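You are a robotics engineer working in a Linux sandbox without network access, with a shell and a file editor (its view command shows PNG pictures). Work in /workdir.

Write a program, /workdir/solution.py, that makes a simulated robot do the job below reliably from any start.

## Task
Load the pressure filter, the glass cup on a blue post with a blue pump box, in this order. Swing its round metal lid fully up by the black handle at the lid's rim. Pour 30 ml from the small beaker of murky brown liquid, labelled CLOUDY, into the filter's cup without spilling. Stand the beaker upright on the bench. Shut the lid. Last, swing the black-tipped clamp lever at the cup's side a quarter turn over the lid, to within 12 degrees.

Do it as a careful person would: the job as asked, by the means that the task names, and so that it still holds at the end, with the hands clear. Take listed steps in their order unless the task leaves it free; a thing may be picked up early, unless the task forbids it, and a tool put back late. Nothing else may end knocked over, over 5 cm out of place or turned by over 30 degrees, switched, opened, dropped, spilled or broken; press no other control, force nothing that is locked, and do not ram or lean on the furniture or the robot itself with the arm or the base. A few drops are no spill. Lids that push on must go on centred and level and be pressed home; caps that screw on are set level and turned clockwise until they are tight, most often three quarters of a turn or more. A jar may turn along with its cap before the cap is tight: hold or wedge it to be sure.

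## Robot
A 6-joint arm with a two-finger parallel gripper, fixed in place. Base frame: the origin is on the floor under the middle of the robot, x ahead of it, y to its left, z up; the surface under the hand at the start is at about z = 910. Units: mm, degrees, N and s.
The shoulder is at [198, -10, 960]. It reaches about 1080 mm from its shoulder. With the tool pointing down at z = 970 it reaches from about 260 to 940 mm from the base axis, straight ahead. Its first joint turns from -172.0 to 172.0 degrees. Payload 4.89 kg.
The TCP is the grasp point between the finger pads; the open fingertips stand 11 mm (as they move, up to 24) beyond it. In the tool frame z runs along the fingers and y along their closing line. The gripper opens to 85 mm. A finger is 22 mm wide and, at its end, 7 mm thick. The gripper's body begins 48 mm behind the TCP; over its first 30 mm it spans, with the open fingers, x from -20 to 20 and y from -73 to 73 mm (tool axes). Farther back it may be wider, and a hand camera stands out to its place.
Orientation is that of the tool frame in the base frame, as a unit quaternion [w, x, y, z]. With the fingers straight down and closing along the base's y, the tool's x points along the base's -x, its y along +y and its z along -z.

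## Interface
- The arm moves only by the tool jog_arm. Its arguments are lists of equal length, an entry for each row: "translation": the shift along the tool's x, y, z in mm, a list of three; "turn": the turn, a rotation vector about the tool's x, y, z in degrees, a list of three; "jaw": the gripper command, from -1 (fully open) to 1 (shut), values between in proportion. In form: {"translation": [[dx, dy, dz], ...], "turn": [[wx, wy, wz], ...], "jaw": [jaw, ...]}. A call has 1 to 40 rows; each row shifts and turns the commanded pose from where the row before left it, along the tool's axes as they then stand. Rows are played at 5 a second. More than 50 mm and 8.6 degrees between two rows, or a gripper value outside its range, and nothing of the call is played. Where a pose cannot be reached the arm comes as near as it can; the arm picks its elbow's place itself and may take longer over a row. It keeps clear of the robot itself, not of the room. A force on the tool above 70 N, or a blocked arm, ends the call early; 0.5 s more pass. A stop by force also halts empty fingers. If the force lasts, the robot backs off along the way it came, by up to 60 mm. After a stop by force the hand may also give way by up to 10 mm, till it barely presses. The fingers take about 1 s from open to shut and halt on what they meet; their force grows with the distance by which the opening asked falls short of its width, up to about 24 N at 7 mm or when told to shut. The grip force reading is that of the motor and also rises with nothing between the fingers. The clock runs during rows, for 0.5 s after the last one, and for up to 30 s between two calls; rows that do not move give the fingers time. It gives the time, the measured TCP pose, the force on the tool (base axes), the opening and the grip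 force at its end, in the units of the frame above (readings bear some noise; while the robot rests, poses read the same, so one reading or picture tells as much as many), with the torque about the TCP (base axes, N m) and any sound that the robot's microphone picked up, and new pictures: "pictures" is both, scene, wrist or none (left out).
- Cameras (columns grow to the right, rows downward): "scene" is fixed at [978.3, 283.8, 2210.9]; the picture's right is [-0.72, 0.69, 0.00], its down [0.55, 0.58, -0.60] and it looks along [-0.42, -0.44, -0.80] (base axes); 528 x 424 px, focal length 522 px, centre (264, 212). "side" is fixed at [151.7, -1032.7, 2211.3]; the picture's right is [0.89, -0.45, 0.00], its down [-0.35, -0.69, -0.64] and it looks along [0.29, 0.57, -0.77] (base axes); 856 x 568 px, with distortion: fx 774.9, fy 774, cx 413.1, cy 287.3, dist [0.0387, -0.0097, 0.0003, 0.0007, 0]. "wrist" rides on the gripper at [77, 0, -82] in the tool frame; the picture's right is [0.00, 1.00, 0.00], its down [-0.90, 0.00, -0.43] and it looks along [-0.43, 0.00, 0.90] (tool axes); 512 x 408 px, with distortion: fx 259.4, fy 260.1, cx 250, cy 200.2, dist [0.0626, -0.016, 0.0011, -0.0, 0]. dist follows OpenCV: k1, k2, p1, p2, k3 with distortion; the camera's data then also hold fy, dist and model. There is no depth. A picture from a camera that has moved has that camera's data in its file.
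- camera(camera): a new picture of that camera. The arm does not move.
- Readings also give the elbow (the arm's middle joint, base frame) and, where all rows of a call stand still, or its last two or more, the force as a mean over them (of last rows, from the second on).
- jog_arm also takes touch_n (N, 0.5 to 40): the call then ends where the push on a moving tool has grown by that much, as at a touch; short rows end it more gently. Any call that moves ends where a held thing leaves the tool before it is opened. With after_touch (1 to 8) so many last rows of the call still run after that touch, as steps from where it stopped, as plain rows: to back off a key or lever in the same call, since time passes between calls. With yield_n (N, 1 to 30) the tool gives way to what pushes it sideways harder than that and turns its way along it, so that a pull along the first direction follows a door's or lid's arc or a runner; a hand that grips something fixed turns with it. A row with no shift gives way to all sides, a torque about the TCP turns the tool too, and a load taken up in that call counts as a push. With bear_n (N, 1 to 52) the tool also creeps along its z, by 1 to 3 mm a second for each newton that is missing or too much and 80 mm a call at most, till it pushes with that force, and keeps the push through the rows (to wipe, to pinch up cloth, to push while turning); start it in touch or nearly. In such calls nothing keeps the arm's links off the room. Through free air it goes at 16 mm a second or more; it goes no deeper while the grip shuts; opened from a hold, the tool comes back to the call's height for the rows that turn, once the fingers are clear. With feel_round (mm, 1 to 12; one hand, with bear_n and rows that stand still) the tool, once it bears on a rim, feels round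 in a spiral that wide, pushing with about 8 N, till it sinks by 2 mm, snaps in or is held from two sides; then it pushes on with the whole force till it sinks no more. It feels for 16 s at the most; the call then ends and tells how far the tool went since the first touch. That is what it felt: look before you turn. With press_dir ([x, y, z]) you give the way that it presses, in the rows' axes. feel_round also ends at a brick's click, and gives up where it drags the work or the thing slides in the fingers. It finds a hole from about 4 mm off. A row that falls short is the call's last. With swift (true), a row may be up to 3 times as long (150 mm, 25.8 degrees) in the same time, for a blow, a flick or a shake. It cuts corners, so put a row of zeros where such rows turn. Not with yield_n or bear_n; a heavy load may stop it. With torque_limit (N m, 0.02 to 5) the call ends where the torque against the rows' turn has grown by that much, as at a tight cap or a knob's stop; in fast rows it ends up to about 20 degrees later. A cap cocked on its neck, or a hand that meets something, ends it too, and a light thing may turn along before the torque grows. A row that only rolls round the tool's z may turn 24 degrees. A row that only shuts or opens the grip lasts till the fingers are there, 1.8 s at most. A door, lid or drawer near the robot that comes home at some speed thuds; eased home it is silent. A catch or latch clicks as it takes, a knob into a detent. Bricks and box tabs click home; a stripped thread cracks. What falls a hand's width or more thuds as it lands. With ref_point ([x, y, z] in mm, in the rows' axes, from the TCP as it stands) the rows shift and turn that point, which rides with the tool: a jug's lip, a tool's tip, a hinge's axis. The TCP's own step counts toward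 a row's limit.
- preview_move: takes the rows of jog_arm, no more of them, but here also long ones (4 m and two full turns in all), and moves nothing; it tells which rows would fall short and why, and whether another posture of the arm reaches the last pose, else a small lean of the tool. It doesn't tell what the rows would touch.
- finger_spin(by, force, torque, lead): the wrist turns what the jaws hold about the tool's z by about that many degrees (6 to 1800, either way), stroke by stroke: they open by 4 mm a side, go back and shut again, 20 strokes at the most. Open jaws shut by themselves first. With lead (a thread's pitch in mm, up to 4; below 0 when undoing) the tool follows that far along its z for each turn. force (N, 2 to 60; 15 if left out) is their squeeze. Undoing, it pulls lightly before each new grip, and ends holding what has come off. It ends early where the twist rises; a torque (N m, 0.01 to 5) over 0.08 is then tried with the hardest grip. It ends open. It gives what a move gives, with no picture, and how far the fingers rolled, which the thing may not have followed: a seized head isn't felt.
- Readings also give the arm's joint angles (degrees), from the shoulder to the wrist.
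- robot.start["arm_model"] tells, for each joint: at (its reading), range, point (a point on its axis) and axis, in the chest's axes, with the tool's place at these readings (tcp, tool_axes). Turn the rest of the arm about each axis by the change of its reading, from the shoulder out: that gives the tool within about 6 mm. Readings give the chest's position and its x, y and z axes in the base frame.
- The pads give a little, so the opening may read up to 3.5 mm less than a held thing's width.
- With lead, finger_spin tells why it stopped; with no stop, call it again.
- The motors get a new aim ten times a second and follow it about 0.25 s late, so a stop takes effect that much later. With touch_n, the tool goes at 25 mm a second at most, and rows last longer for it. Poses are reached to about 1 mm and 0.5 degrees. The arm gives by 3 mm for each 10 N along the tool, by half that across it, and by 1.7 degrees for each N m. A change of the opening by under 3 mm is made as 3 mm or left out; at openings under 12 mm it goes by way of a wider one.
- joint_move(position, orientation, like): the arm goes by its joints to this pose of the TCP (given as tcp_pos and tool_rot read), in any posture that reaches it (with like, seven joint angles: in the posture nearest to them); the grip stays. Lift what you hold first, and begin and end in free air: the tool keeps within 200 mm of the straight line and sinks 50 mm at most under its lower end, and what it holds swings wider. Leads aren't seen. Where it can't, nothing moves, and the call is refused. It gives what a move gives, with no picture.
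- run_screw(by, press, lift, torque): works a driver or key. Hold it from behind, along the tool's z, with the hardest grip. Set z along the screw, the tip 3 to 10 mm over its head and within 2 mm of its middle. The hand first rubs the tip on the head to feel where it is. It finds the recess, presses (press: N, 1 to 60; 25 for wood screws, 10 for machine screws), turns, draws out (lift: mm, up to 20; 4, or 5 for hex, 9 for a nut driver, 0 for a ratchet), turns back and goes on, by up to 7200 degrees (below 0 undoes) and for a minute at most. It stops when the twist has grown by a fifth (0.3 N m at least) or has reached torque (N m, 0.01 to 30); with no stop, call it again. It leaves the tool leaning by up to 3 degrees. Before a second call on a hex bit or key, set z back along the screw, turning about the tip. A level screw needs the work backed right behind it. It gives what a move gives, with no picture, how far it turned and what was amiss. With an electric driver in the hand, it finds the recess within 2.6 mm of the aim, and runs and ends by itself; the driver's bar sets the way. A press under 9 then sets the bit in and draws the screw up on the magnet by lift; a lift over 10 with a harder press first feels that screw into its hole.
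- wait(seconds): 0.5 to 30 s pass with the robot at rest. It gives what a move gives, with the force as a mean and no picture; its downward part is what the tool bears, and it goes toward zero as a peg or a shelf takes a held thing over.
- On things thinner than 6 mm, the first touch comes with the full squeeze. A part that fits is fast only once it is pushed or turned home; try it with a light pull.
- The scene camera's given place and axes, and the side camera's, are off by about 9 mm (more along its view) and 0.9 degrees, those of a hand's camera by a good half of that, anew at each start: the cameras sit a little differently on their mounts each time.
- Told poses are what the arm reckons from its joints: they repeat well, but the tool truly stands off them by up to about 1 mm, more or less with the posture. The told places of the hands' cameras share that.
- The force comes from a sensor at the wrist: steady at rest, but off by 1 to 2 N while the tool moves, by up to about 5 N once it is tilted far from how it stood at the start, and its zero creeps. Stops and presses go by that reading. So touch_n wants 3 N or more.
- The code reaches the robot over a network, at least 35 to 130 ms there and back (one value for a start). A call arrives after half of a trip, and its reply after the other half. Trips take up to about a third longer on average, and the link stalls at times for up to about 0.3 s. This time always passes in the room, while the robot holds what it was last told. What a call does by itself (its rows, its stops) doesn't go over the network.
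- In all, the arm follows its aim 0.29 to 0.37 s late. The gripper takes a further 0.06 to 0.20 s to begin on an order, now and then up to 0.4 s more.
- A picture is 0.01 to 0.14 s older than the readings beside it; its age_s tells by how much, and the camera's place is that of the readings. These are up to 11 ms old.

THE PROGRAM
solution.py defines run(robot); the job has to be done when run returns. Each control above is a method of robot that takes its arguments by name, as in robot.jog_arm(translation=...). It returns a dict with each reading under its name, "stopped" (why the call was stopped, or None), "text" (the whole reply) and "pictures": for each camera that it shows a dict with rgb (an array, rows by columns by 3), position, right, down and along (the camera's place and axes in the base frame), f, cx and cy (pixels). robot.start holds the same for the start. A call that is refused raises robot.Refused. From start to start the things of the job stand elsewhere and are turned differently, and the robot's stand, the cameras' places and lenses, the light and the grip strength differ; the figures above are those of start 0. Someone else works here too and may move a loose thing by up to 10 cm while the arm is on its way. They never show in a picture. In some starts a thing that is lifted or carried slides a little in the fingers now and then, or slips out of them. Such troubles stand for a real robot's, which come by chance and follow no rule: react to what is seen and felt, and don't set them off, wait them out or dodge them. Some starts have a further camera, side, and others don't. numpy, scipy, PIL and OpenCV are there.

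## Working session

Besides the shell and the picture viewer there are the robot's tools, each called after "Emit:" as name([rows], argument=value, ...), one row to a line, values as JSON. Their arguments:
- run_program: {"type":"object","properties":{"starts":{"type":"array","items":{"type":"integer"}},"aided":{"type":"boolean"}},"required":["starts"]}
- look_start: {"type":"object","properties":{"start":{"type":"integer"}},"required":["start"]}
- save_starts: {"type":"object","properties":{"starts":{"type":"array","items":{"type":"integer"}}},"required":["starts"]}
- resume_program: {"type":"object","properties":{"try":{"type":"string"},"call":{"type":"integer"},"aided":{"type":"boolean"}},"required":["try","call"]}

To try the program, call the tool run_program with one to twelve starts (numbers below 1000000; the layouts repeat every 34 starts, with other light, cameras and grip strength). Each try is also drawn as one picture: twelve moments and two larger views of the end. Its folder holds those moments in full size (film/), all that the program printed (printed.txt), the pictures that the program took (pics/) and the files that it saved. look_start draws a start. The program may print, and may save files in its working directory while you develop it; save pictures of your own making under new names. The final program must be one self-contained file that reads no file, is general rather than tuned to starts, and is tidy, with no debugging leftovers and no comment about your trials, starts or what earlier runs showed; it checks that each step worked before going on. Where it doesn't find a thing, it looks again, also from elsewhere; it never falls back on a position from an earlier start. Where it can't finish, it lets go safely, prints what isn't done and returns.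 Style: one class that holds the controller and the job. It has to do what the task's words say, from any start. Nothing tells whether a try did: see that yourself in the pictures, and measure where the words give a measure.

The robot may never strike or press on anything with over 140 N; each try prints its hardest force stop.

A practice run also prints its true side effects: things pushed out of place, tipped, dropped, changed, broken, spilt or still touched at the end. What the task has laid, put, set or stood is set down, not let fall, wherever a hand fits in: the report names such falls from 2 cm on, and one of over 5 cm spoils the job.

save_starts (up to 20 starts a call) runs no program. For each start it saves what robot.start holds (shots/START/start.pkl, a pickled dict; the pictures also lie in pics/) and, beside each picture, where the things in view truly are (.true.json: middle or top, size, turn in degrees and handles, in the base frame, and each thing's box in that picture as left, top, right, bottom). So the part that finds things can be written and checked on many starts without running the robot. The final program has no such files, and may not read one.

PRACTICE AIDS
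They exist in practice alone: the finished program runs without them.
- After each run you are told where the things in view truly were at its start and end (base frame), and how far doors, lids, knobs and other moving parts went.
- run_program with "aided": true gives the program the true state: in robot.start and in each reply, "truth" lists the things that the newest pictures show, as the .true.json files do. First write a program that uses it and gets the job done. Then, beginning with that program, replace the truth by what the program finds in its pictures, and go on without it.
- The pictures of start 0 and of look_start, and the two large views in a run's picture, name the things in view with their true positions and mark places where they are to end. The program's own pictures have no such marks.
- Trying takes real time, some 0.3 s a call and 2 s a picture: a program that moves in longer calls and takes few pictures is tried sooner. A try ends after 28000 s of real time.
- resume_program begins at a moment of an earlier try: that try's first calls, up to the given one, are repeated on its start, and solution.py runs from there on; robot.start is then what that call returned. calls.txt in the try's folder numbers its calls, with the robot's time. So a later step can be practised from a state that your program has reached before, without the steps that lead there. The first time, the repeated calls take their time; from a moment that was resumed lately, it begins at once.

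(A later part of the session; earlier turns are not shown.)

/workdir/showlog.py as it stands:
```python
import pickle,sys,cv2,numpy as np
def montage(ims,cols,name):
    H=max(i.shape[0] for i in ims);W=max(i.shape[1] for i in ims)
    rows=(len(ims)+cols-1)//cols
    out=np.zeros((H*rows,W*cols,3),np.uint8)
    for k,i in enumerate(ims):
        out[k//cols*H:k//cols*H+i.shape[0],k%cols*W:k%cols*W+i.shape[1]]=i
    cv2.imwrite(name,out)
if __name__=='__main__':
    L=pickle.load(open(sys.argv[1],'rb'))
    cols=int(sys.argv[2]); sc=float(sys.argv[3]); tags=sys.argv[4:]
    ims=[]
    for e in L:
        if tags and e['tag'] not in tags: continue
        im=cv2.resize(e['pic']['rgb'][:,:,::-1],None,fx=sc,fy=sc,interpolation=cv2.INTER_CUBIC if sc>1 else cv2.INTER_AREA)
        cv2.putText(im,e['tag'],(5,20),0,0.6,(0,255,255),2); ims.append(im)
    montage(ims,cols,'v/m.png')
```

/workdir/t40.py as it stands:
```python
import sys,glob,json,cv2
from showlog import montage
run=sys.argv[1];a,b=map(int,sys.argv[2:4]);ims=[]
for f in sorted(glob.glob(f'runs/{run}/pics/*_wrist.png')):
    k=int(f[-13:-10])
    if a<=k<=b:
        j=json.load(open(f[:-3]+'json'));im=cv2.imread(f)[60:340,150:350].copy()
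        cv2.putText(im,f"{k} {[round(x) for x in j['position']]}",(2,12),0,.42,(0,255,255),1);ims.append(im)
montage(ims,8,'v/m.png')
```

```bash
cd /workdir && cat p_2class.py p_arm.py
```

```text
class Trouble(Exception):
    """A step could not be done."""


class LostHold(Trouble):
    """The beaker has left the fingers, or slid so far in them that it must be gripped anew."""


class FilterLoader:
    """The controller and the job."""

    def __init__(self, robot):
        self.robot = robot
        self.frame = pose((0, 0, BENCH_HEIGHT))
        self.mount = np.zeros(6)
        self.opening = 85.0
        self.fixed, self.apparatus = [], []
        self.lid = self.clamp = 0.0
        self.beaker = None
        self.held = self.gripped = self.slide = self.pattern = None
        self.filled, self.poured = None, 0.0
        self.note(robot.start)
        camera = make_view(robot.start["pictures"]["wrist"])["eye"]
        self.tool_in_camera = np.linalg.inv(camera) @ self.tool_in_base
        self.read_arm_model()

    # Readings and motion

    def note(self, reply):
        self.reply = reply
        w, x, y, z = reply["tool_rot"]
        self.tool_in_base = pose(reply["tcp_pos"], Rotation.from_quat([x, y, z, w]).as_rotvec(degrees=True))
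        return reply

    @property
    def tool(self):
        return np.linalg.inv(self.frame) @ self.tool_in_base

    def rows(self, poses):
        """The arguments that lead the tool from where it is through the poses, a row to each."""
        steps = [np.linalg.inv(a) @ b for a, b in zip([self.tool] + poses, poses)]
        return dict(translation=[step[:3, 3].tolist() for step in steps],
                    turn=[turn_of(step).tolist() for step in steps],
                    jaw=[1 - 2 * self.opening / 85] * len(steps))

    def play(self, poses, **options):
        """Run through the poses; False if the arm was stopped or fell short."""
        for first in range(0, len(poses), 40):
            chunk = list(poses[first:first + 40])
            self.note(self.robot.jog_arm(**self.rows(chunk), **options))
            if self.held is not None:
                self.feel_grip()
            miss = np.linalg.inv(self.tool) @ chunk[-1]
            if (self.reply["stopped"] or np.linalg.norm(miss[:3, 3]) > 15
                    or np.linalg.norm(turn_of(miss)) > 5):
                return False
        return True

    def feel_grip(self):
        """Make sure that the beaker still holds the fingers apart."""
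        if self.reply["stopped"]:
            self.note(dict(self.robot.wait(seconds=0.5), stopped=self.reply["stopped"]))
        if self.reply["width"] < BEAKER_WIDTH - 6:
            self.beaker, self.held = (self.tool @ self.held)[:3, 3] * (1, 1, 0), None
            raise LostHold("the beaker slipped out of the fingers")

    def glide(self, corners, step=40.0, turn=6.5, **options):
        """Go straight from corner to corner, starting and stopping softly on each leg."""
        poses, start = [], self.tool
        for end in corners:
            swing, shift = turn_of(np.linalg.inv(start) @ end), end[:3, 3] - start[:3, 3]
            count = int(max(np.linalg.norm(shift) / step, np.linalg.norm(swing) / turn)) + 3
            speeds = np.minimum(np.minimum(np.arange(count), np.arange(count)[::-1]) + 0.6, 2.1)
            poses += [pose(shift * part) @ start @ pose(turn=swing * part)
                      for part in np.cumsum(speeds) / speeds.sum()]
            start = end
        return self.play(poses, **options)

    def passable(self, corners):
        """Whether the robot's own preview lets the arm go straight from corner to corner."""
        return "would fall short" not in self.robot.preview_move(**self.rows(corners))["text"]

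    def set_jaws(self, opening):
        """Drive the fingers to an opening and tell the one that they reach."""
        self.opening = opening
        self.play([self.tool] * 4)
        return self.reply["width"]

    # The arm's shape, and ways that keep it clear

#ARM
    # Seeing

    def picture(self):
        """A new view of the hand's camera."""
        view = make_view(self.robot.camera(camera="wrist")["pictures"]["wrist"])
        return dict(view, tool=view["eye"] @ self.tool_in_camera, opening=self.reply["width"])

    def eye(self, view, mount=None):
        """The camera's pose in the filter's frame; the hand's camera is set right by its mount."""
        mount = self.mount if mount is None else mount
        told = np.linalg.inv(self.frame) @ view["eye"]
        return told @ pose(mount[:3], mount[3:]) if "tool" in view else told

    def behind_hand(self, view, points):
        """Which of the points the gripper hides in this view."""
        if "tool" not in view:
            return np.zeros(points.shape[:-1], bool)
        eye = self.eye(view)
        if "cover" not in view:
            balls = hand_balls(view["opening"])
            balls = balls[balls[:, 2] > -72]
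            centres = apply(self.hand_in(view), balls[:, :3])
            sizes = view["focal"][0] * balls[:, 3] / np.linalg.norm(centres - eye[:3, 3], axis=1)
            view["cover"] = np.zeros(view["rgb"].shape[:2], np.float32)
            for pixel, size in zip(project(view, eye, centres), sizes):
                cv2.circle(view["cover"], [int(k) for k in pixel], int(size + 9), 1.0, -1)
        return ~(sample(view["cover"], project(view, eye, points)) < 0.5)

    @staticmethod
    def viewpoint(target, heading, pitch, reach):
        """The tool's pose from which its camera has the target in the picture's free upper half."""
        return hand(target, heading, pitch) @ pose(-CAMERA - reach * np.array([-0.26, 0, 0.966]))

    def look_at(self, target, choices):
        """A view from the first (heading, pitch, reach) that the arm can take, or None."""
        for choice in choices:
            goal = self.viewpoint(target, *choice)
            if self.clearance([goal], self.obstacles())[0] > 12 and self.travel(goal):
                return self.picture()
        return None

    def fit(self, views, edges, place, spread, reaches, calibrate=False):
        """Fit a model's edges to views.

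        `edges(eye)` gives them in the model's frame and `place(values)` the model's pose, with the
        values expected to lie within `spread` of zero.  Returns that pose and the share of the
        edges in sight that it explains.  With `calibrate` the camera's mount is fitted as well.
        """
        count = len(spread)
        spread = np.r_[spread, MOUNT_SPREAD if calibrate else []]
        values = np.r_[np.zeros(count), self.mount if calibrate else []]

        def eyes(values):
            back = np.linalg.inv(place(values[:count]))
            return [back @ self.eye(view, values[count:] if calibrate else None) for view in views]

        def misses(values):
            return np.concatenate([
                ((project(view, eye, points) - pixels) * normals).sum(1)
                for view, eye, (points, pixels, normals) in zip(views, eyes(values), matches)])

        for reach in reaches:
            matches, in_sight = [], 0
            for view, eye in zip(views, eyes(values)):
                points, outward, looks = edges(eye[:3, 3])
                seen, found, pixels, normals = snap_to_edges(view, eye, points, outward, looks, reach)
                free = ~self.behind_hand(view, apply(place(values[:count]), points))
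                matches.append((points[found & free], pixels[found & free], normals[found & free]))
                in_sight += np.sum(seen & free)
            if sum(len(match[0]) for match in matches) < 8:
                return place(values[:count]), 0.0
            for _ in range(4):
                miss = misses(values)
                slopes = np.array([(misses(values + step) - miss) / 0.01
                                   for step in 0.01 * np.eye(len(values))]).T
                weights = 0.3 / (1 + (miss / max(0.25 * reach, 0.7)) ** 2)
                values = values - np.linalg.solve(
                    slopes.T @ (slopes * weights[:, None]) + np.diag(spread ** -2.0),
                    slopes.T @ (weights * miss) + values / spread ** 2)
        if calibrate:
            self.mount = values[count:]
        return place(values[:count]), np.sum(np.abs(misses(values)) < 1.2) / in_sight

    def match_colours(self, views, solids, place, shifts):
        """For each shift of a model at a place, how well its coloured outlines show in the views."""
        scores = np.zeros(len(shifts))
        for view in views:
            eye = self.eye(view)
            points, outward, looks = outline(solids, apply(np.linalg.inv(place), eye[:3, 3]), 8)
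            for look in set(looks) & set(view["maps"]):
                rim, out = points[looks == look], outward[looks == look]
                width = 3.5 if look == "dark" else 7.0
                inner, outer = (apply(place, rim + k * width * out) + shifts[:, None] for k in (-1, 1))
                contrast = (sample(view["maps"][look], project(view, eye, inner))
                            - sample(view["maps"][look], project(view, eye, outer)))
                scores += np.nan_to_num(contrast * ~self.behind_hand(view, outer)).mean(1)
        return scores / len(views)

    def patches(self, view, look, height, least_area):
        """The places, at a height, and areas of the patches of one colour that aren't the arm."""
        eye, mask = self.eye(view), (view["maps"][look] > 0.5).astype(np.uint8)
        _, _, (centres,), radii = self.arm([self.tool])
        for pixel, reach, radius in zip(project(view, eye, centres),
                                        np.linalg.norm(centres - eye[:3, 3], axis=1), radii):
            if np.isfinite(pixel).all() and reach > 300:
                size = view["focal"][0] * (radius + 35) / reach
                cv2.circle(mask, [int(k) for k in pixel], int(size), 0, -1)
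        _, _, stats, middles = cv2.connectedComponentsWithStats(mask)
        found = []
        for pixels, middle in zip(stats[1:, cv2.CC_STAT_AREA], middles[1:]):
            spot = ray_to_level(view, eye, middle, height) if pixels > 30 else None
            if spot is not None:
                area = pixels * (np.linalg.norm(spot - eye[:3, 3]) / view["focal"][0]) ** 2
                if area > least_area and 300 < np.linalg.norm(apply(self.frame, spot)[:2]) < 1250:
                    found.append((spot, area))
        return sorted(found, key=lambda patch: -patch[1])

    def match_model(self, views, solids, anchor, spot, headings, span):
        """The best pose and score of a model whose anchor point lies near a spot."""
        steps = np.arange(-span, span + 1, 5.0)
        shifts = np.array([(x, y, 0) for x in steps for y in steps])
        best = (None, -1.0)
        for heading in headings:
            place = pose((*spot[:2], 0), (0, 0, heading)) @ pose((-anchor[0], -anchor[1], 0))
            scores = self.match_colours(views, solids, place, shifts)
            if scores.max() > best[1]:
                best = (pose(shifts[scores.argmax()]) @ place, scores.max())
        return best

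    # Finding the apparatus

    def survey(self, bearing):
        """Look out from high up and close to the robot, in the base frame's direction `bearing`."""
        here = self.tool[:3, 3]
        bearings = np.linspace(np.degrees(np.arctan2(here[1], here[0])), bearing, 4)
        for radius in range(400, 580, 30):
            radii = np.linspace(np.hypot(*here[:2]), radius, 4)
            corners = [pose(turn=(0, 0, b)) @ hand((r, 0, 500), 0, 72) for b, r in zip(bearings, radii)]
            corners = corners[1:] if abs(bearings[-1] - bearings[0]) > 50 else corners[-1:]
            if self.passable(corners):
                if not self.glide(corners) and self.reply["stopped"]:
                    raise Trouble(f"the arm was stopped on its way ({self.reply['stopped']})")
                break
        return self.picture()

    def find_filter(self):
        """Set the frame on the filter and calibrate the hand's camera on it."""
        hints = [patch for picture in self.robot.start["pictures"].values()
                 for patch in self.patches(make_view(picture), "blue", 70, 5000)]
        hints.sort(key=lambda hint: -sum(np.linalg.norm(hint[0] - other[0]) < 120 for other in hints))
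        bearings = [np.degrees(np.arctan2(spot[1], spot[0])) for spot, _ in hints[:1]]
        solids = filter_solids()
        for bearing in bearings + [0, 40, -40, 80, -80]:
            view = self.survey(bearing - 8)
            for spot, _ in self.patches(view, "blue", 80, 4000)[:3]:
                place, score = self.match_model([view], solids, (24, 110), spot, range(0, 360, 10), 40)
                if score < 0.5:
                    continue
                place, share = self.fit([view], lambda eye: outline(solids, eye),
                                        lambda v: place @ pose((v[0], v[1], 0), (0, 0, v[2])),
                                        [15, 15, 8], (8, 5, 3))
                if share > 0.4:
                    self.frame = self.frame @ place
                    self.fixed = BENCH + ROOM + UNSEEN
                    return self.calibrate([view])
        raise Trouble("the pressure filter was not found")

    def find_press(self):
        """Measure the green press, the filter's tall neighbour; till then its side is kept free."""
        for y in (300, 420, 180):
            view = self.look_over(y)
            if view is None:
                continue
            for spot, _ in self.patches(view, "green", 20, 5000)[:2]:
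                place, score = self.match_model([view], PRESS, (-30, 0), spot, [0], 100)
                if score < 0.2:
                    continue
                place, share = self.fit([view], lambda eye: outline(PRESS, eye),
                                        lambda v: place @ pose((v[0], v[1], 0)), [10, 10], (6, 3))
                if share > 0.35:
                    self.apparatus = moved(place, PRESS)
                    self.fixed = BENCH + ROOM + self.apparatus
                    return
        raise Trouble("the bench beside the filter could not be made out")

    def look_over(self, y):
        """A view down on a stretch of the bench from above its front edge, or None."""
        for x, height, pitch in ((-215, 380, 80), (-260, 360, 72), (-320, 340, 65)):
            if self.travel(hand((x, y, height), 0, pitch)):
                return self.picture()
        return None

    def calibrate(self, views):
        """Fit the filter's frame and the camera's mount to close views from several sides."""
        solids = filter_solids()
        for heading, pitch, reach in ((0, 68, 250), (-40, 50, 230), (0, 35, 225), (45, 50, 220)):
            view = self.look_at((0, 0, 225), [(heading * part, pitch - less, reach)
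                                              for part in (1, 0.6) for less in (0, 10, -10)])
            if view is not None:
                views.append(view)
                place, share = self.fit(views, lambda eye: outline(solids, eye),
                                        lambda v: pose(v[:3], (0, 0, v[3])), [10, 10, 3, 4],
                                        (12, 7, 4, 2.5), calibrate=True)
                self.frame = self.frame @ place
        if len(views) < 4 or share < 0.5:
            raise Trouble("the pressure filter could not be measured")
    def read_arm_model(self):
        """Keep the arm's lengths and its joints' limits."""
        model = self.robot.start["arm_model"]
        used = [i for i, axis in enumerate(model["axis"]) if np.any(axis)]
        foot, shoulder, elbow, wrist1, wrist2, _ = np.array(model["point"])[used]
        side, along = np.array(model["axis"])[used[1]], np.array(model["tool_axes"])[2]
        self.foot = foot + self.robot.start["chest position"]
        self.limits = np.array(model["range"])[used]
        self.offsets = [(point - foot) @ side for point in (shoulder, elbow, wrist2)]
        self.lengths = [np.linalg.norm(np.cross(elbow - shoulder, side)), np.linalg.norm(wrist1 - elbow),
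                        np.linalg.norm(np.cross(model["tcp"] - wrist2, along)),
                        (model["tcp"] - wrist2) @ along]

    def arm(self, poses):
        """For each tool pose: whether it is in reach, the joint angles, and balls round the links."""
        poses = self.frame @ np.array(poses)
        upper, fore, link, tool = self.lengths
        up, along = np.array([0.0, 0, 1]), poses[:, :3, 2]
        wrist3 = poses[:, :3, 3] - tool * along
        x, y, _ = (wrist3 - self.foot).T
        swing = np.arctan2(y, x) - np.arcsin(np.minimum(self.offsets[2] / np.hypot(x, y), 1))
        out = np.c_[np.cos(swing), np.sin(swing), 0 * swing]
        side = np.cross(up, out)
        lead = unit(np.cross(along, side))
        wrist2 = wrist3 - link * lead
        forward, high = ((wrist2 - self.foot) * out).sum(1), wrist2[:, 2] - self.foot[2]
        cosine = (forward ** 2 + high ** 2 - upper ** 2 - fore ** 2) / (2 * upper * fore)
        bend = np.arccos(cosine.clip(-1, 1))
        lean = np.arctan2(forward, high) - np.arctan2(fore * np.sin(bend), upper + fore * np.cos(bend))
        joints = np.degrees(np.c_[
            swing, lean, bend, lean + bend + np.arctan2(lead[:, 2], (lead * out).sum(1)),
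            np.arccos((side * along).sum(1)),
            np.arctan2((lead * poses[:, :3, 1]).sum(1), -(lead * poses[:, :3, 0]).sum(1))])
        spare = np.array([5, 5, 12, 5, 15, 5])
        fine = ((joints > self.limits[:, 0] + spare) & (joints < self.limits[:, 1] - spare)).all(1)
        fine &= (joints[:, 4] > 25) & (np.hypot(x, y) > 220)
        shoulder = self.foot + self.offsets[0] * side
        raised = shoulder + upper * (np.sin(lean)[:, None] * out + np.cos(lean)[:, None] * up)
        elbow = raised + (self.offsets[1] - self.offsets[0]) * side
        wrist1 = wrist2 + (self.offsets[1] - self.offsets[2]) * side
        spans = [(shoulder, raised, 8, 62), (elbow, wrist1, 10, 48), (wrist1 - 20 * side, wrist2, 5, 47),
                 (wrist2 - 20 * lead, wrist3, 5, 47), (wrist3 - 20 * along, wrist3 + 45 * along, 3, 46),
                 (wrist3 + 65 * along, wrist3 + 90 * along, 2, 43)]
        centres = np.concatenate([np.linspace(a, b, count, axis=1) for a, b, count, _ in spans], 1)
        radii = np.concatenate([[radius] * count for _, _, count, radius in spans])
        return fine, joints, apply(np.linalg.inv(self.frame), centres), radii

    def obstacles(self, lid=True, beaker=True):
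        """What the arm keeps clear of, if need be without the thing that it is to handle."""
        solids = self.fixed + CUP + STAND + moved(about(KNOB, (0, 0, -self.clamp)), CLAMP)
        if lid:
            solids += moved(about(HINGE, (0, self.lid, 0)), LID)
        if beaker and self.beaker is not None and self.held is None:
            solids += [drum(*self.beaker[:2], 0, BEAKER_HEIGHT, 28)]
        return solids

    def clearance(self, poses, solids, opening=None):
        """For each tool pose, the least gap of arm and hand; far below 0 if out of reach."""
        balls = hand_balls(self.opening if opening is None else opening)
        fine, _, centres, radii = self.arm(poses)
        centres = np.concatenate([centres, apply_each(np.array(poses), balls[:, :3])], 1)
        solids = solids + moved(np.linalg.inv(self.frame), MAST)
        gaps = (distance(centres, solids) - np.r_[radii + 3, balls[:, 3]]).min(1)
        return np.where(fine, gaps, -999.0)

    def load_clearance(self, poses, solids, drop=0.0):
        """For each tool pose, the least gap of the beaker in the hand, even if it slides down by `drop`."""
        if self.held is None:
            return np.full(len(poses), 999.0)
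        centres = np.concatenate([circle(22, height, 12)[0] for height in np.linspace(6 - drop, 67, 6)])
        return distance(apply_each(np.array(poses) @ self.held, centres), solids).min(1) - 6

    def route(self, start, goal, seed):
        """The corners of a clear way from one pose to another, or None; a load stays upright."""
        solids, random = self.obstacles(), np.random.default_rng(seed)

        def gaps(poses):
            return np.c_[self.clearance(poses, solids), self.load_clearance(poses, solids, LONGEST_SLIDE)]

        def clear(a, b):
            poses = np.array([a] + between(a, b, 10 if margin < 20 else 20, 3))
            wanted = np.full((len(poses), 2), float(margin))
            for end, gap in ends:
                away = np.linalg.norm(poses[:, :3, 3] - end[:3, 3], axis=1, keepdims=True)
                wanted = np.minimum(wanted, gap - np.maximum(0.2 * gap, 1) + 0.004 * margin * away)
            return (np.abs(np.diff(self.arm(poses)[1], axis=0)).max() < 25
                    and np.all(gaps(poses[::-4]) >= wanted[::-4]) and np.all(gaps(poses) >= wanted))

        ends = list(zip((start, goal), gaps([start, goal])))
        for margin, rounds in ((28, 150), (14, 400), (7, 600)):
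            if seed == 0 and clear(start, goal):
                return [goal]
            trees = [[start]], [[goal]]
            for attempt in range(rounds):
                tree, other = trees[attempt % 2], trees[1 - attempt % 2]
                branch = tree[random.integers(len(tree))]
                shift = random.normal((-0.5, 0, 0.6), 0.8) * random.choice([30, 60, 110])
                via = about(branch[-1][:3, 3], (0, 0, random.normal(0, 14))) @ branch[-1]
                via = pose(shift) @ via @ pose(turn=(0, random.normal(0, 8) if self.held is None else 0, 0))
                if not clear(branch[-1], via):
                    continue
                tree.append(branch + [via])
                near = sorted(other, key=lambda way: np.linalg.norm(way[-1][:3, 3] - via[:3, 3]))
                for way in near[:2] + other[:1]:
                    if clear(via, way[-1]):
                        corners = (tree[-1] + way[::-1])[::-1 if attempt % 2 else 1]
                        kept = [0]
                        while kept[-1] < len(corners) - 1:
                            last = len(corners) - 1 - (seed > 0 and len(kept) == 1)
                            kept.append(next(k for k in range(last, kept[-1], -1)
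                                             if k == kept[-1] + 1 or clear(corners[kept[-1]], corners[k])))
                        return [corners[k] for k in kept[1:]]
        return None

    def travel(self, goal):
        """Go to a pose by a clear way; False, with nothing moved, if there is none."""
        if self.clearance([goal], self.obstacles())[0] < 2:
            return False
        for seed in range(4):
            corners = self.route(self.tool, goal, seed)
            if corners is None:
                break
            if self.passable(corners):
                if not self.glide(corners, *(() if self.held is None else (28.0, 6.0))):
                    raise Trouble(f"the arm did not get through on its way ({self.reply['stopped']})")
                return True
        return False
```

```bash
cd /workdir && cat p_4job.py; cat t23.py t41.py t42.py t43.py rp.py fake.py
```

```text
    # Pouring

    def level_scores(self, view, levels):
        """How well the liquid's surface shows at each level, as measured along the beaker's axis.

        On the near wall, brown gives way to a pale line and grey; on the far wall there is a dark line.
        """
        beaker = self.hand_in(view) @ self.held

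        def strip(middle, taps):
            angles = np.radians(middle + np.linspace(-55, 55, 41))
            x, y = (BORE + 0.5) * np.cos(angles), (BORE + 0.5) * np.sin(angles)
            z = np.add.outer(taps, levels)[..., None] - (x * beaker[2, 0] + y * beaker[2, 1]) / beaker[2, 2]
            points = apply(beaker, np.stack(np.broadcast_arrays(x, y, z), -1))
            colours = np.nan_to_num(sample(view["log"], project(view, self.eye(view), points)))
            return colours.mean(-1), colours[..., 0] - colours[..., 2], z[1] > FLOOR + 1.5

        light, brown, wet = strip(180, [-0.9, -0.1, 0.8, 1.7])
        near = (np.tanh((light[2] - light[0]) / 0.3) + np.tanh((brown[0] - brown[2]) / 0.2)
                + np.tanh((light[2] - (light[1] + light[3]) / 2) / 0.1)) * wet
        light, _, wet = strip(0, [-1.1, -0.2, 0.7])
        far = np.tanh(((light[0] + light[2]) / 2 - light[1]) / 0.15) * wet
        return (near + far).mean(1)

    def pour_pose(self, tilt, heading):
        """The tool's pose that tips the beaker away from the hand; the steeper, the lower over the cup."""
        sag = min(BEAKER_HEIGHT * np.cos(np.radians(tilt)), 36 / np.tan(np.radians(max(tilt, 1))))
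        lip = CUP_RIM + 13 + max(sag, 0) + np.interp(tilt, [15, 50], [LONGEST_SLIDE, 0])
        beaker = (pose((-8, 0, 0), (0, 0, heading)) @ pose((-12, 0, lip), (0, tilt, 0))
                  @ pose((-BEAKER_RIM, 0, -BEAKER_HEIGHT)))
        return beaker @ np.linalg.inv(self.held)

    def room_to_pour(self, heading, steepest=80):
        """The least gap of the hand while it pours; the beaker's own gap counts double."""
        path = [self.pour_pose(tilt, heading) for tilt in np.linspace(0, steepest, 12)]
        return np.min([self.clearance(path, self.obstacles(), BEAKER_WIDTH),
                       2 * self.load_clearance(path, self.obstacles())])

    def tip(self, tilts, heading):
        """Lead the beaker through these tilts over the cup, a row to each."""
        if not self.play([self.pour_pose(tilt, heading) for tilt in tilts]):
            raise Trouble("the arm was stopped over the cup")

    def tip_and_look(self, start, goal, heading):
        """Tip the beaker gently and give a view of it at rest; if it has slid, it is set right first."""
        self.tip(np.r_[np.linspace(start, goal, int(abs(goal - start) / 3) + 2), goal, goal], heading)
        for _ in range(4):
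            view = self.picture()
            if not self.follow_hold(view):
                return view
            self.glide([self.pour_pose(goal, heading)], step=12, turn=3)
            slide = np.linalg.inv(self.gripped) @ self.held
            if (np.linalg.norm(slide[:3, 3]) > 12 or np.linalg.norm(turn_of(slide)) > 10
                    or self.room_to_pour(heading) < 4):
                break
        self.tip(np.linspace(goal, 0, int(goal / 3) + 2), heading)
        raise LostHold("the beaker does not stay put in the fingers")

    def read_volume(self, heading):
        """The volume in the beaker, which stands upright over the cup, from its level at two tilts."""
        levels, scores, tilt = np.arange(FLOOR + 1, 50, 0.1), 0.0, 0
        for count, goal in enumerate((0, 12, 6, 20), 1):
            scores += self.level_scores(self.tip_and_look(tilt, goal, heading), levels)
            tilt, level = goal, levels[scores.argmax()]
            if count > 1 and scores.max() > scores[np.abs(levels - level) > 2].max() + 0.8:
                return np.pi * BORE ** 2 * (level - FLOOR) / 1000, tilt
        raise Trouble("the level in the beaker could not be read")

    def pour(self):
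        """Pour the dose, going by the beaker's level before and after.

        The tilt sets how much stays behind.  It is reached and left briskly, since a thin stream
        would cling to the glass and run down outside.
        """
        heading = max(range(-120, 31, 5), key=self.room_to_pour)
        if self.room_to_pour(heading) < 3 or not self.travel(self.pour_pose(0, heading)):
            raise Trouble("there is no room to pour")
        volume, tilt = self.read_volume(heading)
        self.filled, lag = self.filled or volume, FLOW_LAG
        for _ in range(3):
            self.poured = self.filled - volume
            if self.poured > DOSE - DOSE_MARGIN:
                break
            brink = brimful_tilt(volume) + lag - FLOW_LAG - 6
            limit = next((each for each in (88, 84) if self.room_to_pour(heading, each) > 3), 80)
            steepest = min(brimful_tilt(self.filled - DOSE) + lag, limit)
            self.tip_and_look(tilt, brink, heading)
            there = np.r_[np.linspace(brink, steepest, 7)[1:], [steepest] * 5]
            back = np.r_[np.linspace(steepest, brink - 5, 6)[1:], np.linspace(brink - 5, 0, 16)[1:]]
            self.tip(np.r_[there, back], heading)
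            volume, tilt = self.read_volume(heading)
            lag = steepest - brimful_tilt(volume)
        self.poured = self.filled - volume
        self.tip(np.linspace(tilt, 0, 6), heading)

    # The job

    def set_lid(self, goal):
        """Swing the lid until it is seen to stand at the goal."""
        for _ in range(3):
            self.swing_lid(goal)
            if abs(self.measure_lid() - goal) < 3:
                return
        raise Trouble("the lid did not follow the hand")

    def set_clamp(self):
        """Swing the clamp until it is seen to lie over the lid."""
        for _ in range(3):
            self.swing_clamp(CLAMP_SWING)
            if abs(self.measure_clamp() - CLAMP_SWING) < 6:
                return
        raise Trouble("the clamp did not follow the hand")

    def with_beaker(self, step):
        """Do a step with the beaker in hand, and grip it anew whenever the hold is lost."""
        loose = False
        for _ in range(8):
            try:
                if loose and self.held is not None:
                    self.stand_beaker()
                if self.held is None:
                    self.take_beaker()
                return step()
            except LostHold:
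                loose = True
                if self.held is None:
                    self.leave_beaker()
        raise Trouble("the beaker keeps slipping")

    def look_round(self):
        self.find_filter()
        self.find_press()
        self.find_beaker()

    def let_go(self):
        """After a failure, put down or release what the hand still holds, as far as that can be done."""
        try:
            if self.held is not None:
                tilt = self.tool @ self.held
                upright = about(self.tool[:3, 3], np.degrees(np.arccos(tilt[2, 2].clip(-1, 1)))
                                * unit(np.cross(tilt[:3, 2], (0, 0, 1))))
                self.glide([pose((0, 0, 50 * (1 - tilt[2, 2]))) @ upright @ self.tool], step=12, turn=4)
                self.stand_beaker()
            elif self.opening == 0:
                self.leave_handle(self.reply["width"] + 19)
        except (Trouble, self.robot.Refused) as trouble:
            print(f"Letting go did not work out: {trouble}.")

    def run(self):
        steps = [("find the things", self.look_round),
                 ("open the lid", lambda: self.set_lid(LID_SWING)),
                 ("pour", lambda: self.with_beaker(self.pour)),
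                 ("stand the beaker on the bench", lambda: self.with_beaker(self.stand_beaker)),
                 ("shut the lid", lambda: self.set_lid(0)),
                 ("turn the clamp", self.set_clamp)]
        for index, (_, step) in enumerate(steps):
            try:
                step()
            except (Trouble, self.robot.Refused) as trouble:
                self.let_go()
                print(f"Stopped: {trouble}.  Not done: {', '.join(name for name, _ in steps[index:])}.")
                return
        print(f"{self.poured:.1f} ml are poured, the beaker stands, and the lid is shut and clamped.")
        if abs(self.poured - DOSE) > DOSE_MARGIN:
            print(f"Not done: the dose is more than {DOSE_MARGIN:.0f} ml off the {DOSE:.0f} ml asked for.")
from logs import *
for run in sys.argv[1:]:
    L,V,th,F=getviews(run);ks=list(V);L.held=None;print(run);out=''
    for i,k in enumerate(ks):
        v=V[k];e=v['e']
        if 'take' in k and e['last']['width']<60:
            p=np.degrees(np.arcsin(-v['tool'][2,2]));g=min(GRIPS,key=lambda g:abs(g[0]-p));nom=pose((0,0,6))@np.linalg.inv(hand((0,0,g[1]),0,g[0]))
            L.held=H0=L.beaker_in_jaws(v,nom);L.learn_print(v,V[ks[i-2]]);R=np.linalg.inv(H0)
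            print(' grasp',k[:2],(np.linalg.inv(nom)@H0)[:3,3].round(1),L.beaker_scores(v,(L.hand_in(v)@H0)[None])[0].round(2))
        elif e['held'] is not None:
            r=L.follow_hold(v);H=L.held;tilt=np.degrees(np.arccos((v['tool']@H)[2,2]))
            tr=min(((apply(np.linalg.inv(v['tool']),t['centre']),t['tilt']) for t in e['truth'] or [dict(name='beaker',centre=(0,0,0),tilt=-1)] if 'beaker' in t['name']),key=lambda b:np.linalg.norm(b[0]))
            err=apply(R@H,(0,0,36))-apply(R,tr[0])
            if r or L.merit[0]-L.merit[1]>.07 or tilt>30 or L.merit[0]<.7 or (tr[1]>=0 and(np.abs(err).max()>2.5 or abs(tilt-tr[1])>1.4)): print('  ',k[:6],r,*L.merit,'tilt',tilt.round(1),*((tr[1],'err',err.round(1)) if tr[1]>=0 else ()))
from logs import *
import json
L,V,th,Ft=getviews('022_start126');L.lid=100.
def pv(k,op=55.):
    f=f'runs/021_start126/pics/{k:03d}_wrist';j=json.load(open(f+'.json'));j['rgb']=cv2.imread(f+'.png')[:,:,::-1].copy()
    v=make_view(j);return dict(v,tool=v['eye']@L.tool_in_camera,opening=op,raw=j['rgb'])
hold=pose((0,0,6))@np.linalg.inv(hand((0,0,43),0,45))
ims=[]
for b,g,ks in((73,78,(84,87,90,94,97,101,105)),(116,121,(127,129,132,135,139))):
    L.held=L.gripped=L.beaker_in_jaws(pv(g),hold);L.learn_print(pv(g),pv(b,72.))
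    for k in ks:
        v=pv(k);r=L.follow_hold(v);S=np.linalg.inv(L.gripped)@L.held
        print(k,r,S[:3,3].round(1),turn_of(S).round(1),round(L.room_to_pour(-55),1))
        if k in(84,94,97,135):
            P=L.hand_in(v)@L.held
            im=overlay(L,v,apply(P,beaker_rings(48)[0]),2.);ims.append(overlay(L,v,apply(P,L.pattern[0][L.pattern[1]>0]),2.,(0,255,0),im)[280:700,340:700])
montage(ims,4,'v/m.png')
from fake import *
for s in range(34):
    L,th,F=loader(s); L.frame=F; L.fixed=BENCH+ROOM+moved(pose((0,460,0)),PRESS);L.lid=100.
    o=[]
    for p,h in (GRIPS[0],GRIPS[3]):
        L.held=pose((0,0,6))@np.linalg.inv(hand((0,0,h),0,p))
        h80=max(range(-120,31,5),key=L.room_to_pour);h88=max(range(-120,31,5),key=lambda h:L.room_to_pour(h,88))
        o.append(f'{h80}:{L.room_to_pour(h80):.0f}/{L.room_to_pour(h80,88):.0f} {h88}:{L.room_to_pour(h88,88):.0f}')
    print(s,*o,sep=' | ',end='\n' if s%2 else '   ||  ')
from rp import *
L,pv,ks=replay('023_start135');ims=[];print(L.mount.round(1))
grip(L,pv,52,57);track(L,pv,(63,));
grip(L,pv,87,91);track(L,pv,(98,100,104,108,111,133),ims)
montage(ims,6,'v/m.png')
from logs import *
import json,glob
def replay(run):
    s=int(run.split('start')[1]);L,th,Ft=loader(s%34)
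    def raw(f):
        j=json.load(open(f+'.json'));j['rgb']=cv2.imread(f+'.png')[:,:,::-1].copy();return j
    def pv(k,op=55.):
        j=raw(f'runs/{run}/pics/{k:03d}_wrist');v=make_view(j);return dict(v,tool=v['eye']@L.tool_in_camera,opening=op,raw=j['rgb'])
    ks=[int(f[-13:-10]) for f in sorted(glob.glob(f'runs/{run}/pics/*_wrist.png'))]
    c=f'runs/{run}/cal.pkl'
    if os.path.exists(c): L.frame,L.mount=pickle.load(open(c,'rb'))
    else:
        L.frame=Ft;vs=[pv(k,85.) for k in ks[1:6]];sol=filter_solids()
        for n in range(2,6):
            p,sh=L.fit(vs[:n],lambda e:outline(sol,e),lambda v:pose(v[:3],(0,0,v[3])),[10,10,3,4],(12,7,4,2.5),calibrate=True);L.frame=L.frame@p
        pickle.dump((L.frame,L.mount),open(c,'wb'))
    L.lid=100.;L.apparatus=moved(pose((0,460,0)),PRESS);L.fixed=BENCH+ROOM+L.apparatus
    return L,pv,ks
def grip(L,pv,b,g):
    v=pv(g);T=L.hand_in(v);pitch=np.degrees(np.arcsin(-T[2,2]));p,h=min(GRIPS,key=lambda x:abs(x[0]-pitch))
    hold=pose((0,0,6))@np.linalg.inv(hand((0,0,h),0,p))
    L.held=L.gripped=L.beaker_in_jaws(v,hold);L.learn_print(v,pv(b,72.))
def draw(L,v,txt,sc=1.3):
    P=L.hand_in(v)@L.held
    im=overlay(L,v,apply(P,beaker_rings(40)[0]),sc)[int(40*sc):int(350*sc),int(160*sc):int(345*sc)].copy();cv2.putText(im,txt,(2,14),0,.5,(0,255,255),1);return im
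def track(L,pv,ks,ims=None):
    for k in ks:
        v=pv(k);r=L.follow_hold(v);S=np.linalg.inv(L.gripped)@L.held;P=L.hand_in(v)@L.held
        print(k,r,(apply(S,(0,0,43))-(0,0,43)).round(1),turn_of(S).round(1),'z',P[2,3].round(1),'tilt',np.degrees(np.arccos(P[2,2].clip(-1,1))).round(1),getattr(L,'dbg',''))
        if ims is not None: ims.append(draw(L,v,str(k)))
import pickle,numpy as np,time,sys
from common import load,frame
import build
G={};exec(build.build(),G);globals().update({k:v for k,v in G.items() if not k.startswith('__')})
def loader(s):
    d,th=load(s);r=type('r',(),{'start':d})();L=FilterLoader(r);o,R=frame(th);F=np.eye(4);F[:3,:3]=R;F[:3,3]=o+[0,0,910]
    return L,th,F
```

```bash
cd /workdir && cat logs.py && ls runs && sed -i 's/L.held=H0=L.beaker_in_jaws/L.held=L.gripped=H0=L.beaker_in_jaws/; s/L\.merit/L.dbg/g' t23.py && ls runs/*/log.pkl && nproc
```

```text
from fake import *
from showlog import montage
from scipy.spatial.transform import Rotation
import cv2,os
def getviews(run,F=None,mount=None):
    Lg=pickle.load(open(f'runs/{run}/log.pkl','rb'));s=int(run.split('start')[1])
    L,th,Ft=loader(s%34)
    if os.path.exists(f'runs/{run}/state.pkl'): L.tool_in_camera=pickle.load(open(f'runs/{run}/state.pkl','rb')).get('tool_in_camera',L.tool_in_camera)
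    L.frame=Lg[-1].get('frame',Ft) if F is None else F;L.mount=np.array(mount) if mount is not None else Lg[-1]['mount']
    V={}
    for e in Lg:
        L.note(e['last']);v=make_view(e['pic']);V[e['tag']]=dict(v,tool=v['eye']@L.tool_in_camera,opening=e['last']['width'],raw=e['pic']['rgb'],e=e)
    L.fixed=BENCH+ROOM+moved(pose((0,460,0)),PRESS)
    L.apparatus=moved(pose((0,460,0)),PRESS)
    return L,V,th,Ft
def overlay(L,v,pts,sc=1.,col=(0,0,255),im=None,eye=None):
    if im is None: im=cv2.resize(v['raw'][:,:,::-1],None,fx=sc,fy=sc,interpolation=cv2.INTER_CUBIC)
    for a in project(v,L.eye(v) if eye is None else eye,pts):
        if np.isfinite(a).all(): cv2.circle(im,tuple(((a+.5)*sc).clip(-99,9999).astype(int).tolist()),1,col,-1)
    return im
003_start1
004_start16
004_start4
005_start1
006_start1
007_start1
008_start10
008_start13
008_start16
008_start18
008_start24
008_start27
008_start31
008_start4
009_start16
009_start27
010_start27
011_start27
012_start27
012_start33
012_start4
013_start33
014_start13
014_start18
014_start27
014_start4
015_start13
015_start18
015_start27
016_start102
016_start104
016_start105
016_start107
016_start108
016_start109
016_start110
016_start111
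017_start112
018_start112
019_start113
020_start114
020_start116
020_start117
020_start118
020_start119
020_start121
021_start122
021_start123
021_start124
021_start125
021_start126
021_start127
021_start128
022_start126
023_start103
023_start106
023_start130
023_start131
023_start132
023_start133
023_start134
023_start135
runs/003_start1/log.pkl
runs/004_start16/log.pkl
runs/004_start4/log.pkl
runs/005_start1/log.pkl
runs/006_start1/log.pkl
runs/007_start1/log.pkl
runs/008_start10/log.pkl
runs/008_start13/log.pkl
runs/008_start16/log.pkl
runs/008_start18/log.pkl
runs/008_start24/log.pkl
runs/008_start27/log.pkl
runs/008_start31/log.pkl
runs/008_start4/log.pkl
runs/009_start16/log.pkl
runs/009_start27/log.pkl
runs/011_start27/log.pkl
runs/012_start27/log.pkl
runs/012_start33/log.pkl
runs/012_start4/log.pkl
runs/013_start33/log.pkl
runs/014_start13/log.pkl
runs/014_start18/log.pkl
runs/014_start27/log.pkl
runs/014_start4/log.pkl
runs/015_start13/log.pkl
runs/015_start18/log.pkl
runs/015_start27/log.pkl
runs/016_start102/log.pkl
runs/016_start104/log.pkl
runs/016_start105/log.pkl
runs/016_start107/log.pkl
runs/016_start108/log.pkl
runs/016_start109/log.pkl
runs/016_start110/log.pkl
runs/016_start111/log.pkl
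runs/017_start112/log.pkl
runs/018_start112/log.pkl
runs/022_start126/log.pkl
2
```

```bash
cd /workdir && export OMP_NUM_THREADS=1 OPENBLAS_NUM_THREADS=1; (timeout 560 python3 t23.py 013_start33 014_start13 014_start18 014_start27 014_start4 015_start13 015_start18 015_start27 > v/a.txt 2>&1 &) ; timeout 560 python3 t23.py 016_start102 016_start104 016_start105 016_start107 016_start108 016_start109 016_start110 016_start111 022_start126 > v/b.txt 2>&1; sleep 5; cat v/a.txt v/b.txt
```

```text
013_start33
 grasp 15 [-0.  -0.5 -0.1] [0.96]
   16_pou True 1.53 0.19 tilt 0.5 0 err [ 0.2 -1.4 -0.4]
   19_tip False 1.35 1.27 tilt 12.4 12 err [ 0.3 -1.2 -0.6]
   20_tip False 0.99 0.94 tilt 54.5 55 err [ 0.2 -0.4 -0.3]
   22_tip False 1.36 1.28 tilt 12.2 12 err [-0.1 -0.7 -0.2]
   23_sta True 1.6 0.86 tilt 1.8 2 err [ 0.7 -0.8 -0.3]
014_start13
 grasp 12 [-0.   0.8  1.2] [0.7]
   16_tip False 0.67 0.64 tilt 55.1 55 err [0.6 2.  2.1]
   17_tip False 0.67 0.63 tilt 59.9 60 err [0.4 1.1 2.3]
   18_tip False 1.33 1.24 tilt 4.4 4 err [1.5 2.1 1.6]
014_start18
014_start27
 grasp 12 [-0.  -1.   0.4] [0.64]
   13_pou True 0.7 -0.06 tilt 0.8 0 err [ 1.3 -0.5  1. ]
   14_tip True 0.67 0.33 tilt 1.6 4 err [ 5.6 -0.1  1.3]
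   15_tip True 0.66 0.11 tilt 6.5 8 err [ 5.9 -0.3  0.4]
   16_tip True 0.69 0.29 tilt 10.5 11 err [ 5.5 -0.6  1.3]
   17_tip True 0.7 0.12 tilt 11.9 11 err [ 4.8 -0.1  0.8]
014_start4
 grasp 12 [ 0.   0.3 -0.1] [0.8]
   13_pou True 1.51 0.03 tilt 0.3 0 err [-0.9 -0.5  0.2]
   16_tip False 0.65 0.56 tilt 55.2 55 err [-0.2 -0.2 -0.5]
   17_tip False 0.62 0.58 tilt 60.7 61 err [ 0.2 -0.3 -0.1]
   18_tip False 0.62 0.55 tilt 60.3 61 err [ 0.  -0.2 -0.2]
   19_tip False 0.97 0.88 tilt 4.8 5 err [-0.8 -0.3  0.4]
   21_tip False 0.92 0.82 tilt 12.8 13 err [-1.   0.2  0.1]
015_start13
 grasp 12 [-0.   0.6  0.7] [0.6]
   13_tip False 1.49 1.35 tilt 0.3 0 err [1.6 1.6 1.2]
   16_tip False 0.67 0.62 tilt 54.7 55 err [1.4 1.6 1.8]
   20_sta False 1.44 1.42 tilt 0.3 0 err [1.9 0.2 2.6]
   21_sta False 1.5 1.49 tilt 0.2 1 err [2.6 0.2 2.4]
015_start18
 grasp 12 [-0.   0.1 -0.2] [0.81]
   13_tip False 1.51 0.88 tilt 1.0 1 err [ 0.1 -1.1 -0. ]
   15_tip False 1.45 1.37 tilt 11.9 12 err [-0.4 -1.1  0. ]
   16_tip False 0.64 0.55 tilt 55.5 56 err [ 0.7 -1.4 -0.1]
   20_sta False 1.42 0.95 tilt 0.3 0 err [-0.8 -1.1 -0.1]
015_start27
 grasp 12 [-0.  -0.6 -0.2] [0.63]
   13_tip True 0.92 -0.02 tilt 0.6 0 err [ 0.7 -1.   0.4]
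   15_sta False 0.99 0.34 tilt 1.6 1 err [ 0.4 -1.1  0.5]
 grasp 21 [-0.  -0.3  0.5] [0.7]
   23_tip False 1.24 1.16 tilt 11.8 12 err [ 0.6 -0.1  1.6]
   24_tip False 0.72 0.53 tilt 55.4 56 err [ 0.2 -0.2  0. ]
   25_tip False 0.75 0.75 tilt 55.7 56 err [ 0.1 -0.2  0.4]
   26_tip False 1.41 0.79 tilt 0.0 0 err [ 0.6 -0.3  0.6]
   30_sta False 1.3 0.72 tilt 1.0 1 err [0.1 0.  0.9]
016_start102
 grasp 12 [ 0.  -1.7 -0.2] [0.81]
   15_tip False 0.72 0.66 tilt 55.0 55 err [-1.  -2.7  0.1]
   16_tip False 1.36 0.99 tilt 0.2 1 err [-1.  -1.7  1.5]
016_start104
 grasp 12 [0.  0.2 0.4] [0.66]
   13_tip False 1.49 1.41 tilt 0.2 0 err [-0.3  0.8  2.4]
   15_tip False 1.29 1.22 tilt 54.9 55 err [-1.   1.4  1.5]
   16_tip False 1.44 1.34 tilt 0.4 0 err [-0.5  1.2  1.4]
   17_tip False 1.26 1.18 tilt 11.9 12 err [-0.6  1.2  1.8]
   18_sta False 1.44 1.35 tilt 0.2 1 err [-0.6  0.9  2.3]
016_start105
 grasp 12 [ 0.  -0.6 -0.3] [0.7]
   13_tip False 1.55 1.47 tilt 0.3 0 err [-1.3 -1.   0.5]
   15_tip True 0.79 0.63 tilt 55.2 55 err [ 1.2 -0.4  0.4]
   16_tip False 0.89 0.87 tilt 54.7 55 err [ 1.4 -0.4 -0.3]
   17_tip True 1.56 1.09 tilt 0.8 0 err [-0.8 -0.5  0.4]
016_start107
 grasp 12 [0.  0.6 0.5] [0.78]
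   15_tip False 1.03 0.95 tilt 55.1 55 err [-1.4 -0.5  0.7]
016_start108
 grasp 12 [-0.  -0.4  0.4] [0.8]
   15_tip False 0.56 0.54 tilt 54.8 55 err [-0.1  0.5  0. ]
016_start109
 grasp 12 [0.  0.1 1.2] [0.49]
   13_tip False 1.32 1.22 tilt 0.2 0 err [0.8 1.9 2.4]
   14_tip False 0.88 0.76 tilt 11.9 12 err [0.2 1.9 1.8]
   15_tip False 0.64 0.55 tilt 54.8 55 err [0.2 2.  1.6]
   16_tip False 1.33 1.22 tilt 0.2 0 err [1.3 1.2 2.4]
   17_tip False 0.78 0.66 tilt 11.9 12 err [0.6 1.9 2.5]
   18_sta False 1.34 1.23 tilt 0.5 0 err [1.1 2.  2.2]
   19_sta False 1.47 1.4 tilt 0.1 0 err [1.6 1.  2.8]
016_start110
 grasp 12 [ 0.   1.1 -0.7] [0.53]
   15_tip False 1.5 1.36 tilt 55.3 55 err [-0.2  1.2 -2.7]
   16_tip False 1.5 1.49 tilt 55.0 55 err [-0.3  0.9 -2.1]
016_start111
 grasp 12 [ 0.  -0.   0.7] [0.78]
   13_tip True 0.53 0.15 tilt 0.4 1 err [ 0.5 -1.1 -0.7]
 grasp 21 [ 0.  -0.1  0.9] [0.79]
   22_tip False 1.09 0.93 tilt 0.5 0 err [ 0.6 -1.1 -0.6]
   25_tip False 0.64 0.61 tilt 55.0 56 err [-0.2 -1.5 -0.6]
   27_tip False 0.72 0.44 tilt 11.9 11 err [ 0.5 -1.  -0.4]
022_start126
 grasp 12 [-0.   0.9  0.8] [0.66]
   15_tip False 0.77 0.75 tilt 55.3 55 err [ 1.5  0.5 -0.7]
   19_sta False 1.27 0.88 tilt 0.2 1 err [ 1.  -0.1 -0.2]
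```

```bash
cd /workdir && export OMP_NUM_THREADS=1 OPENBLAS_NUM_THREADS=1; (python3 t42.py > v/a.txt 2>&1 &) ; python3 t41.py; python3 t40.py 023_start106 45 200; cat v/a.txt; cat runs/023_start106/calls.txt | wc -l
```

```text
84 False [0. 0. 0.] [-0.  0.  0.] 22.1
87 False [0. 0. 0.] [-0.  0.  0.] 22.1
90 False [0. 0. 0.] [-0.  0.  0.] 22.1
94 False [-0.1 -0.1 -0.1] [0.  0.2 0. ] 22.2
97 False [-0.1 -0.1 -0.1] [0.  0.2 0. ] 22.2
101 False [-0.1 -0.1 -0.1] [0.  0.2 0. ] 22.2
105 False [-0.1 -0.1 -0.1] [0.  0.2 0. ] 22.2
127 False [0. 0. 0.] [-0. -0. -0.] 22.2
129 False [0. 0. 0.] [-0. -0. -0.] 22.2
132 False [-0.2 -0.2 -0.1] [-0.2  0.4 -0. ] 22.5
135 False [ 0.1 -0.  -0.3] [0.  0.5 0. ] 22.5
139 False [ 0.1 -0.  -0.3] [0.  0.5 0. ] 22.5
0 | -50:22/12 -50:12 | -55:8/-1 -55:-1   ||  1 | -50:22/12 -50:12 | -55:8/-1 -55:-1
2 | -50:22/12 -50:12 | -55:8/-1 -55:-1   ||  3 | -50:22/12 -50:12 | -55:8/-1 -55:-1
4 | -50:22/12 -50:12 | -55:8/-1 -120:0   ||  5 | -50:22/12 -50:12 | -55:8/-1 -55:-1
6 | -50:22/12 -50:12 | -55:8/-1 -55:-1   ||  7 | -50:22/12 -50:12 | -55:8/-1 -120:0
8 | -50:22/12 -50:12 | -55:8/-1 -55:-1   ||  9 | -50:22/12 -50:12 | -55:8/-1 -120:0
10 | -60:18/-999 -100:9 | -70:4/-999 -115:-1   ||  11 | -60:18/-999 -85:9 | -70:4/-999 -75:-8
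12 | -50:22/12 -50:12 | -55:8/-1 -55:-1   ||  13 | -50:22/12 -50:12 | -55:8/-1 -120:0
14 | -60:18/-999 -85:9 | -70:4/-999 -75:-8   ||  15 | -50:22/12 -50:12 | -55:8/-1 -120:0
16 | -50:22/12 -50:12 | -55:8/-1 -55:-1   ||  17 | -50:22/12 -50:12 | -55:8/-1 -55:-1
18 | -50:22/-999 -55:12 | -60:6/-999 -120:0   ||  19 | -50:22/12 -50:12 | -55:8/-1 -55:-1
20 | -50:22/12 -50:12 | -55:8/-1 -120:0   ||  21 | -50:22/-999 -55:12 | -55:8/-999 -60:-3
22 | -50:22/12 -50:12 | -55:8/-1 -55:-1   ||  23 | -50:22/-999 -55:12 | -55:8/-999 -120:0
24 | -55:20/-999 -60:10 | -60:6/-999 -65:-5   ||  25 | -50:22/12 -50:12 | -55:8/-1 -120:0
26 | -50:22/12 -50:12 | -55:8/-999 -120:0   ||  27 | -50:22/12 -50:12 | -55:8/-1 -120:0
28 | -50:22/12 -50:12 | -55:8/-1 -55:-1   ||  29 | -50:22/12 -50:12 | -55:8/-1 -120:0
30 | -50:22/12 -50:12 | -55:8/-1 -55:-1   ||  31 | -55:20/-999 -100:9 | -70:4/-999 -120:0
32 | -50:22/12 -50:12 | -55:8/-1 -55:-1   ||  33 | -50:22/12 -50:12 | -55:8/-999 -120:0
110
```

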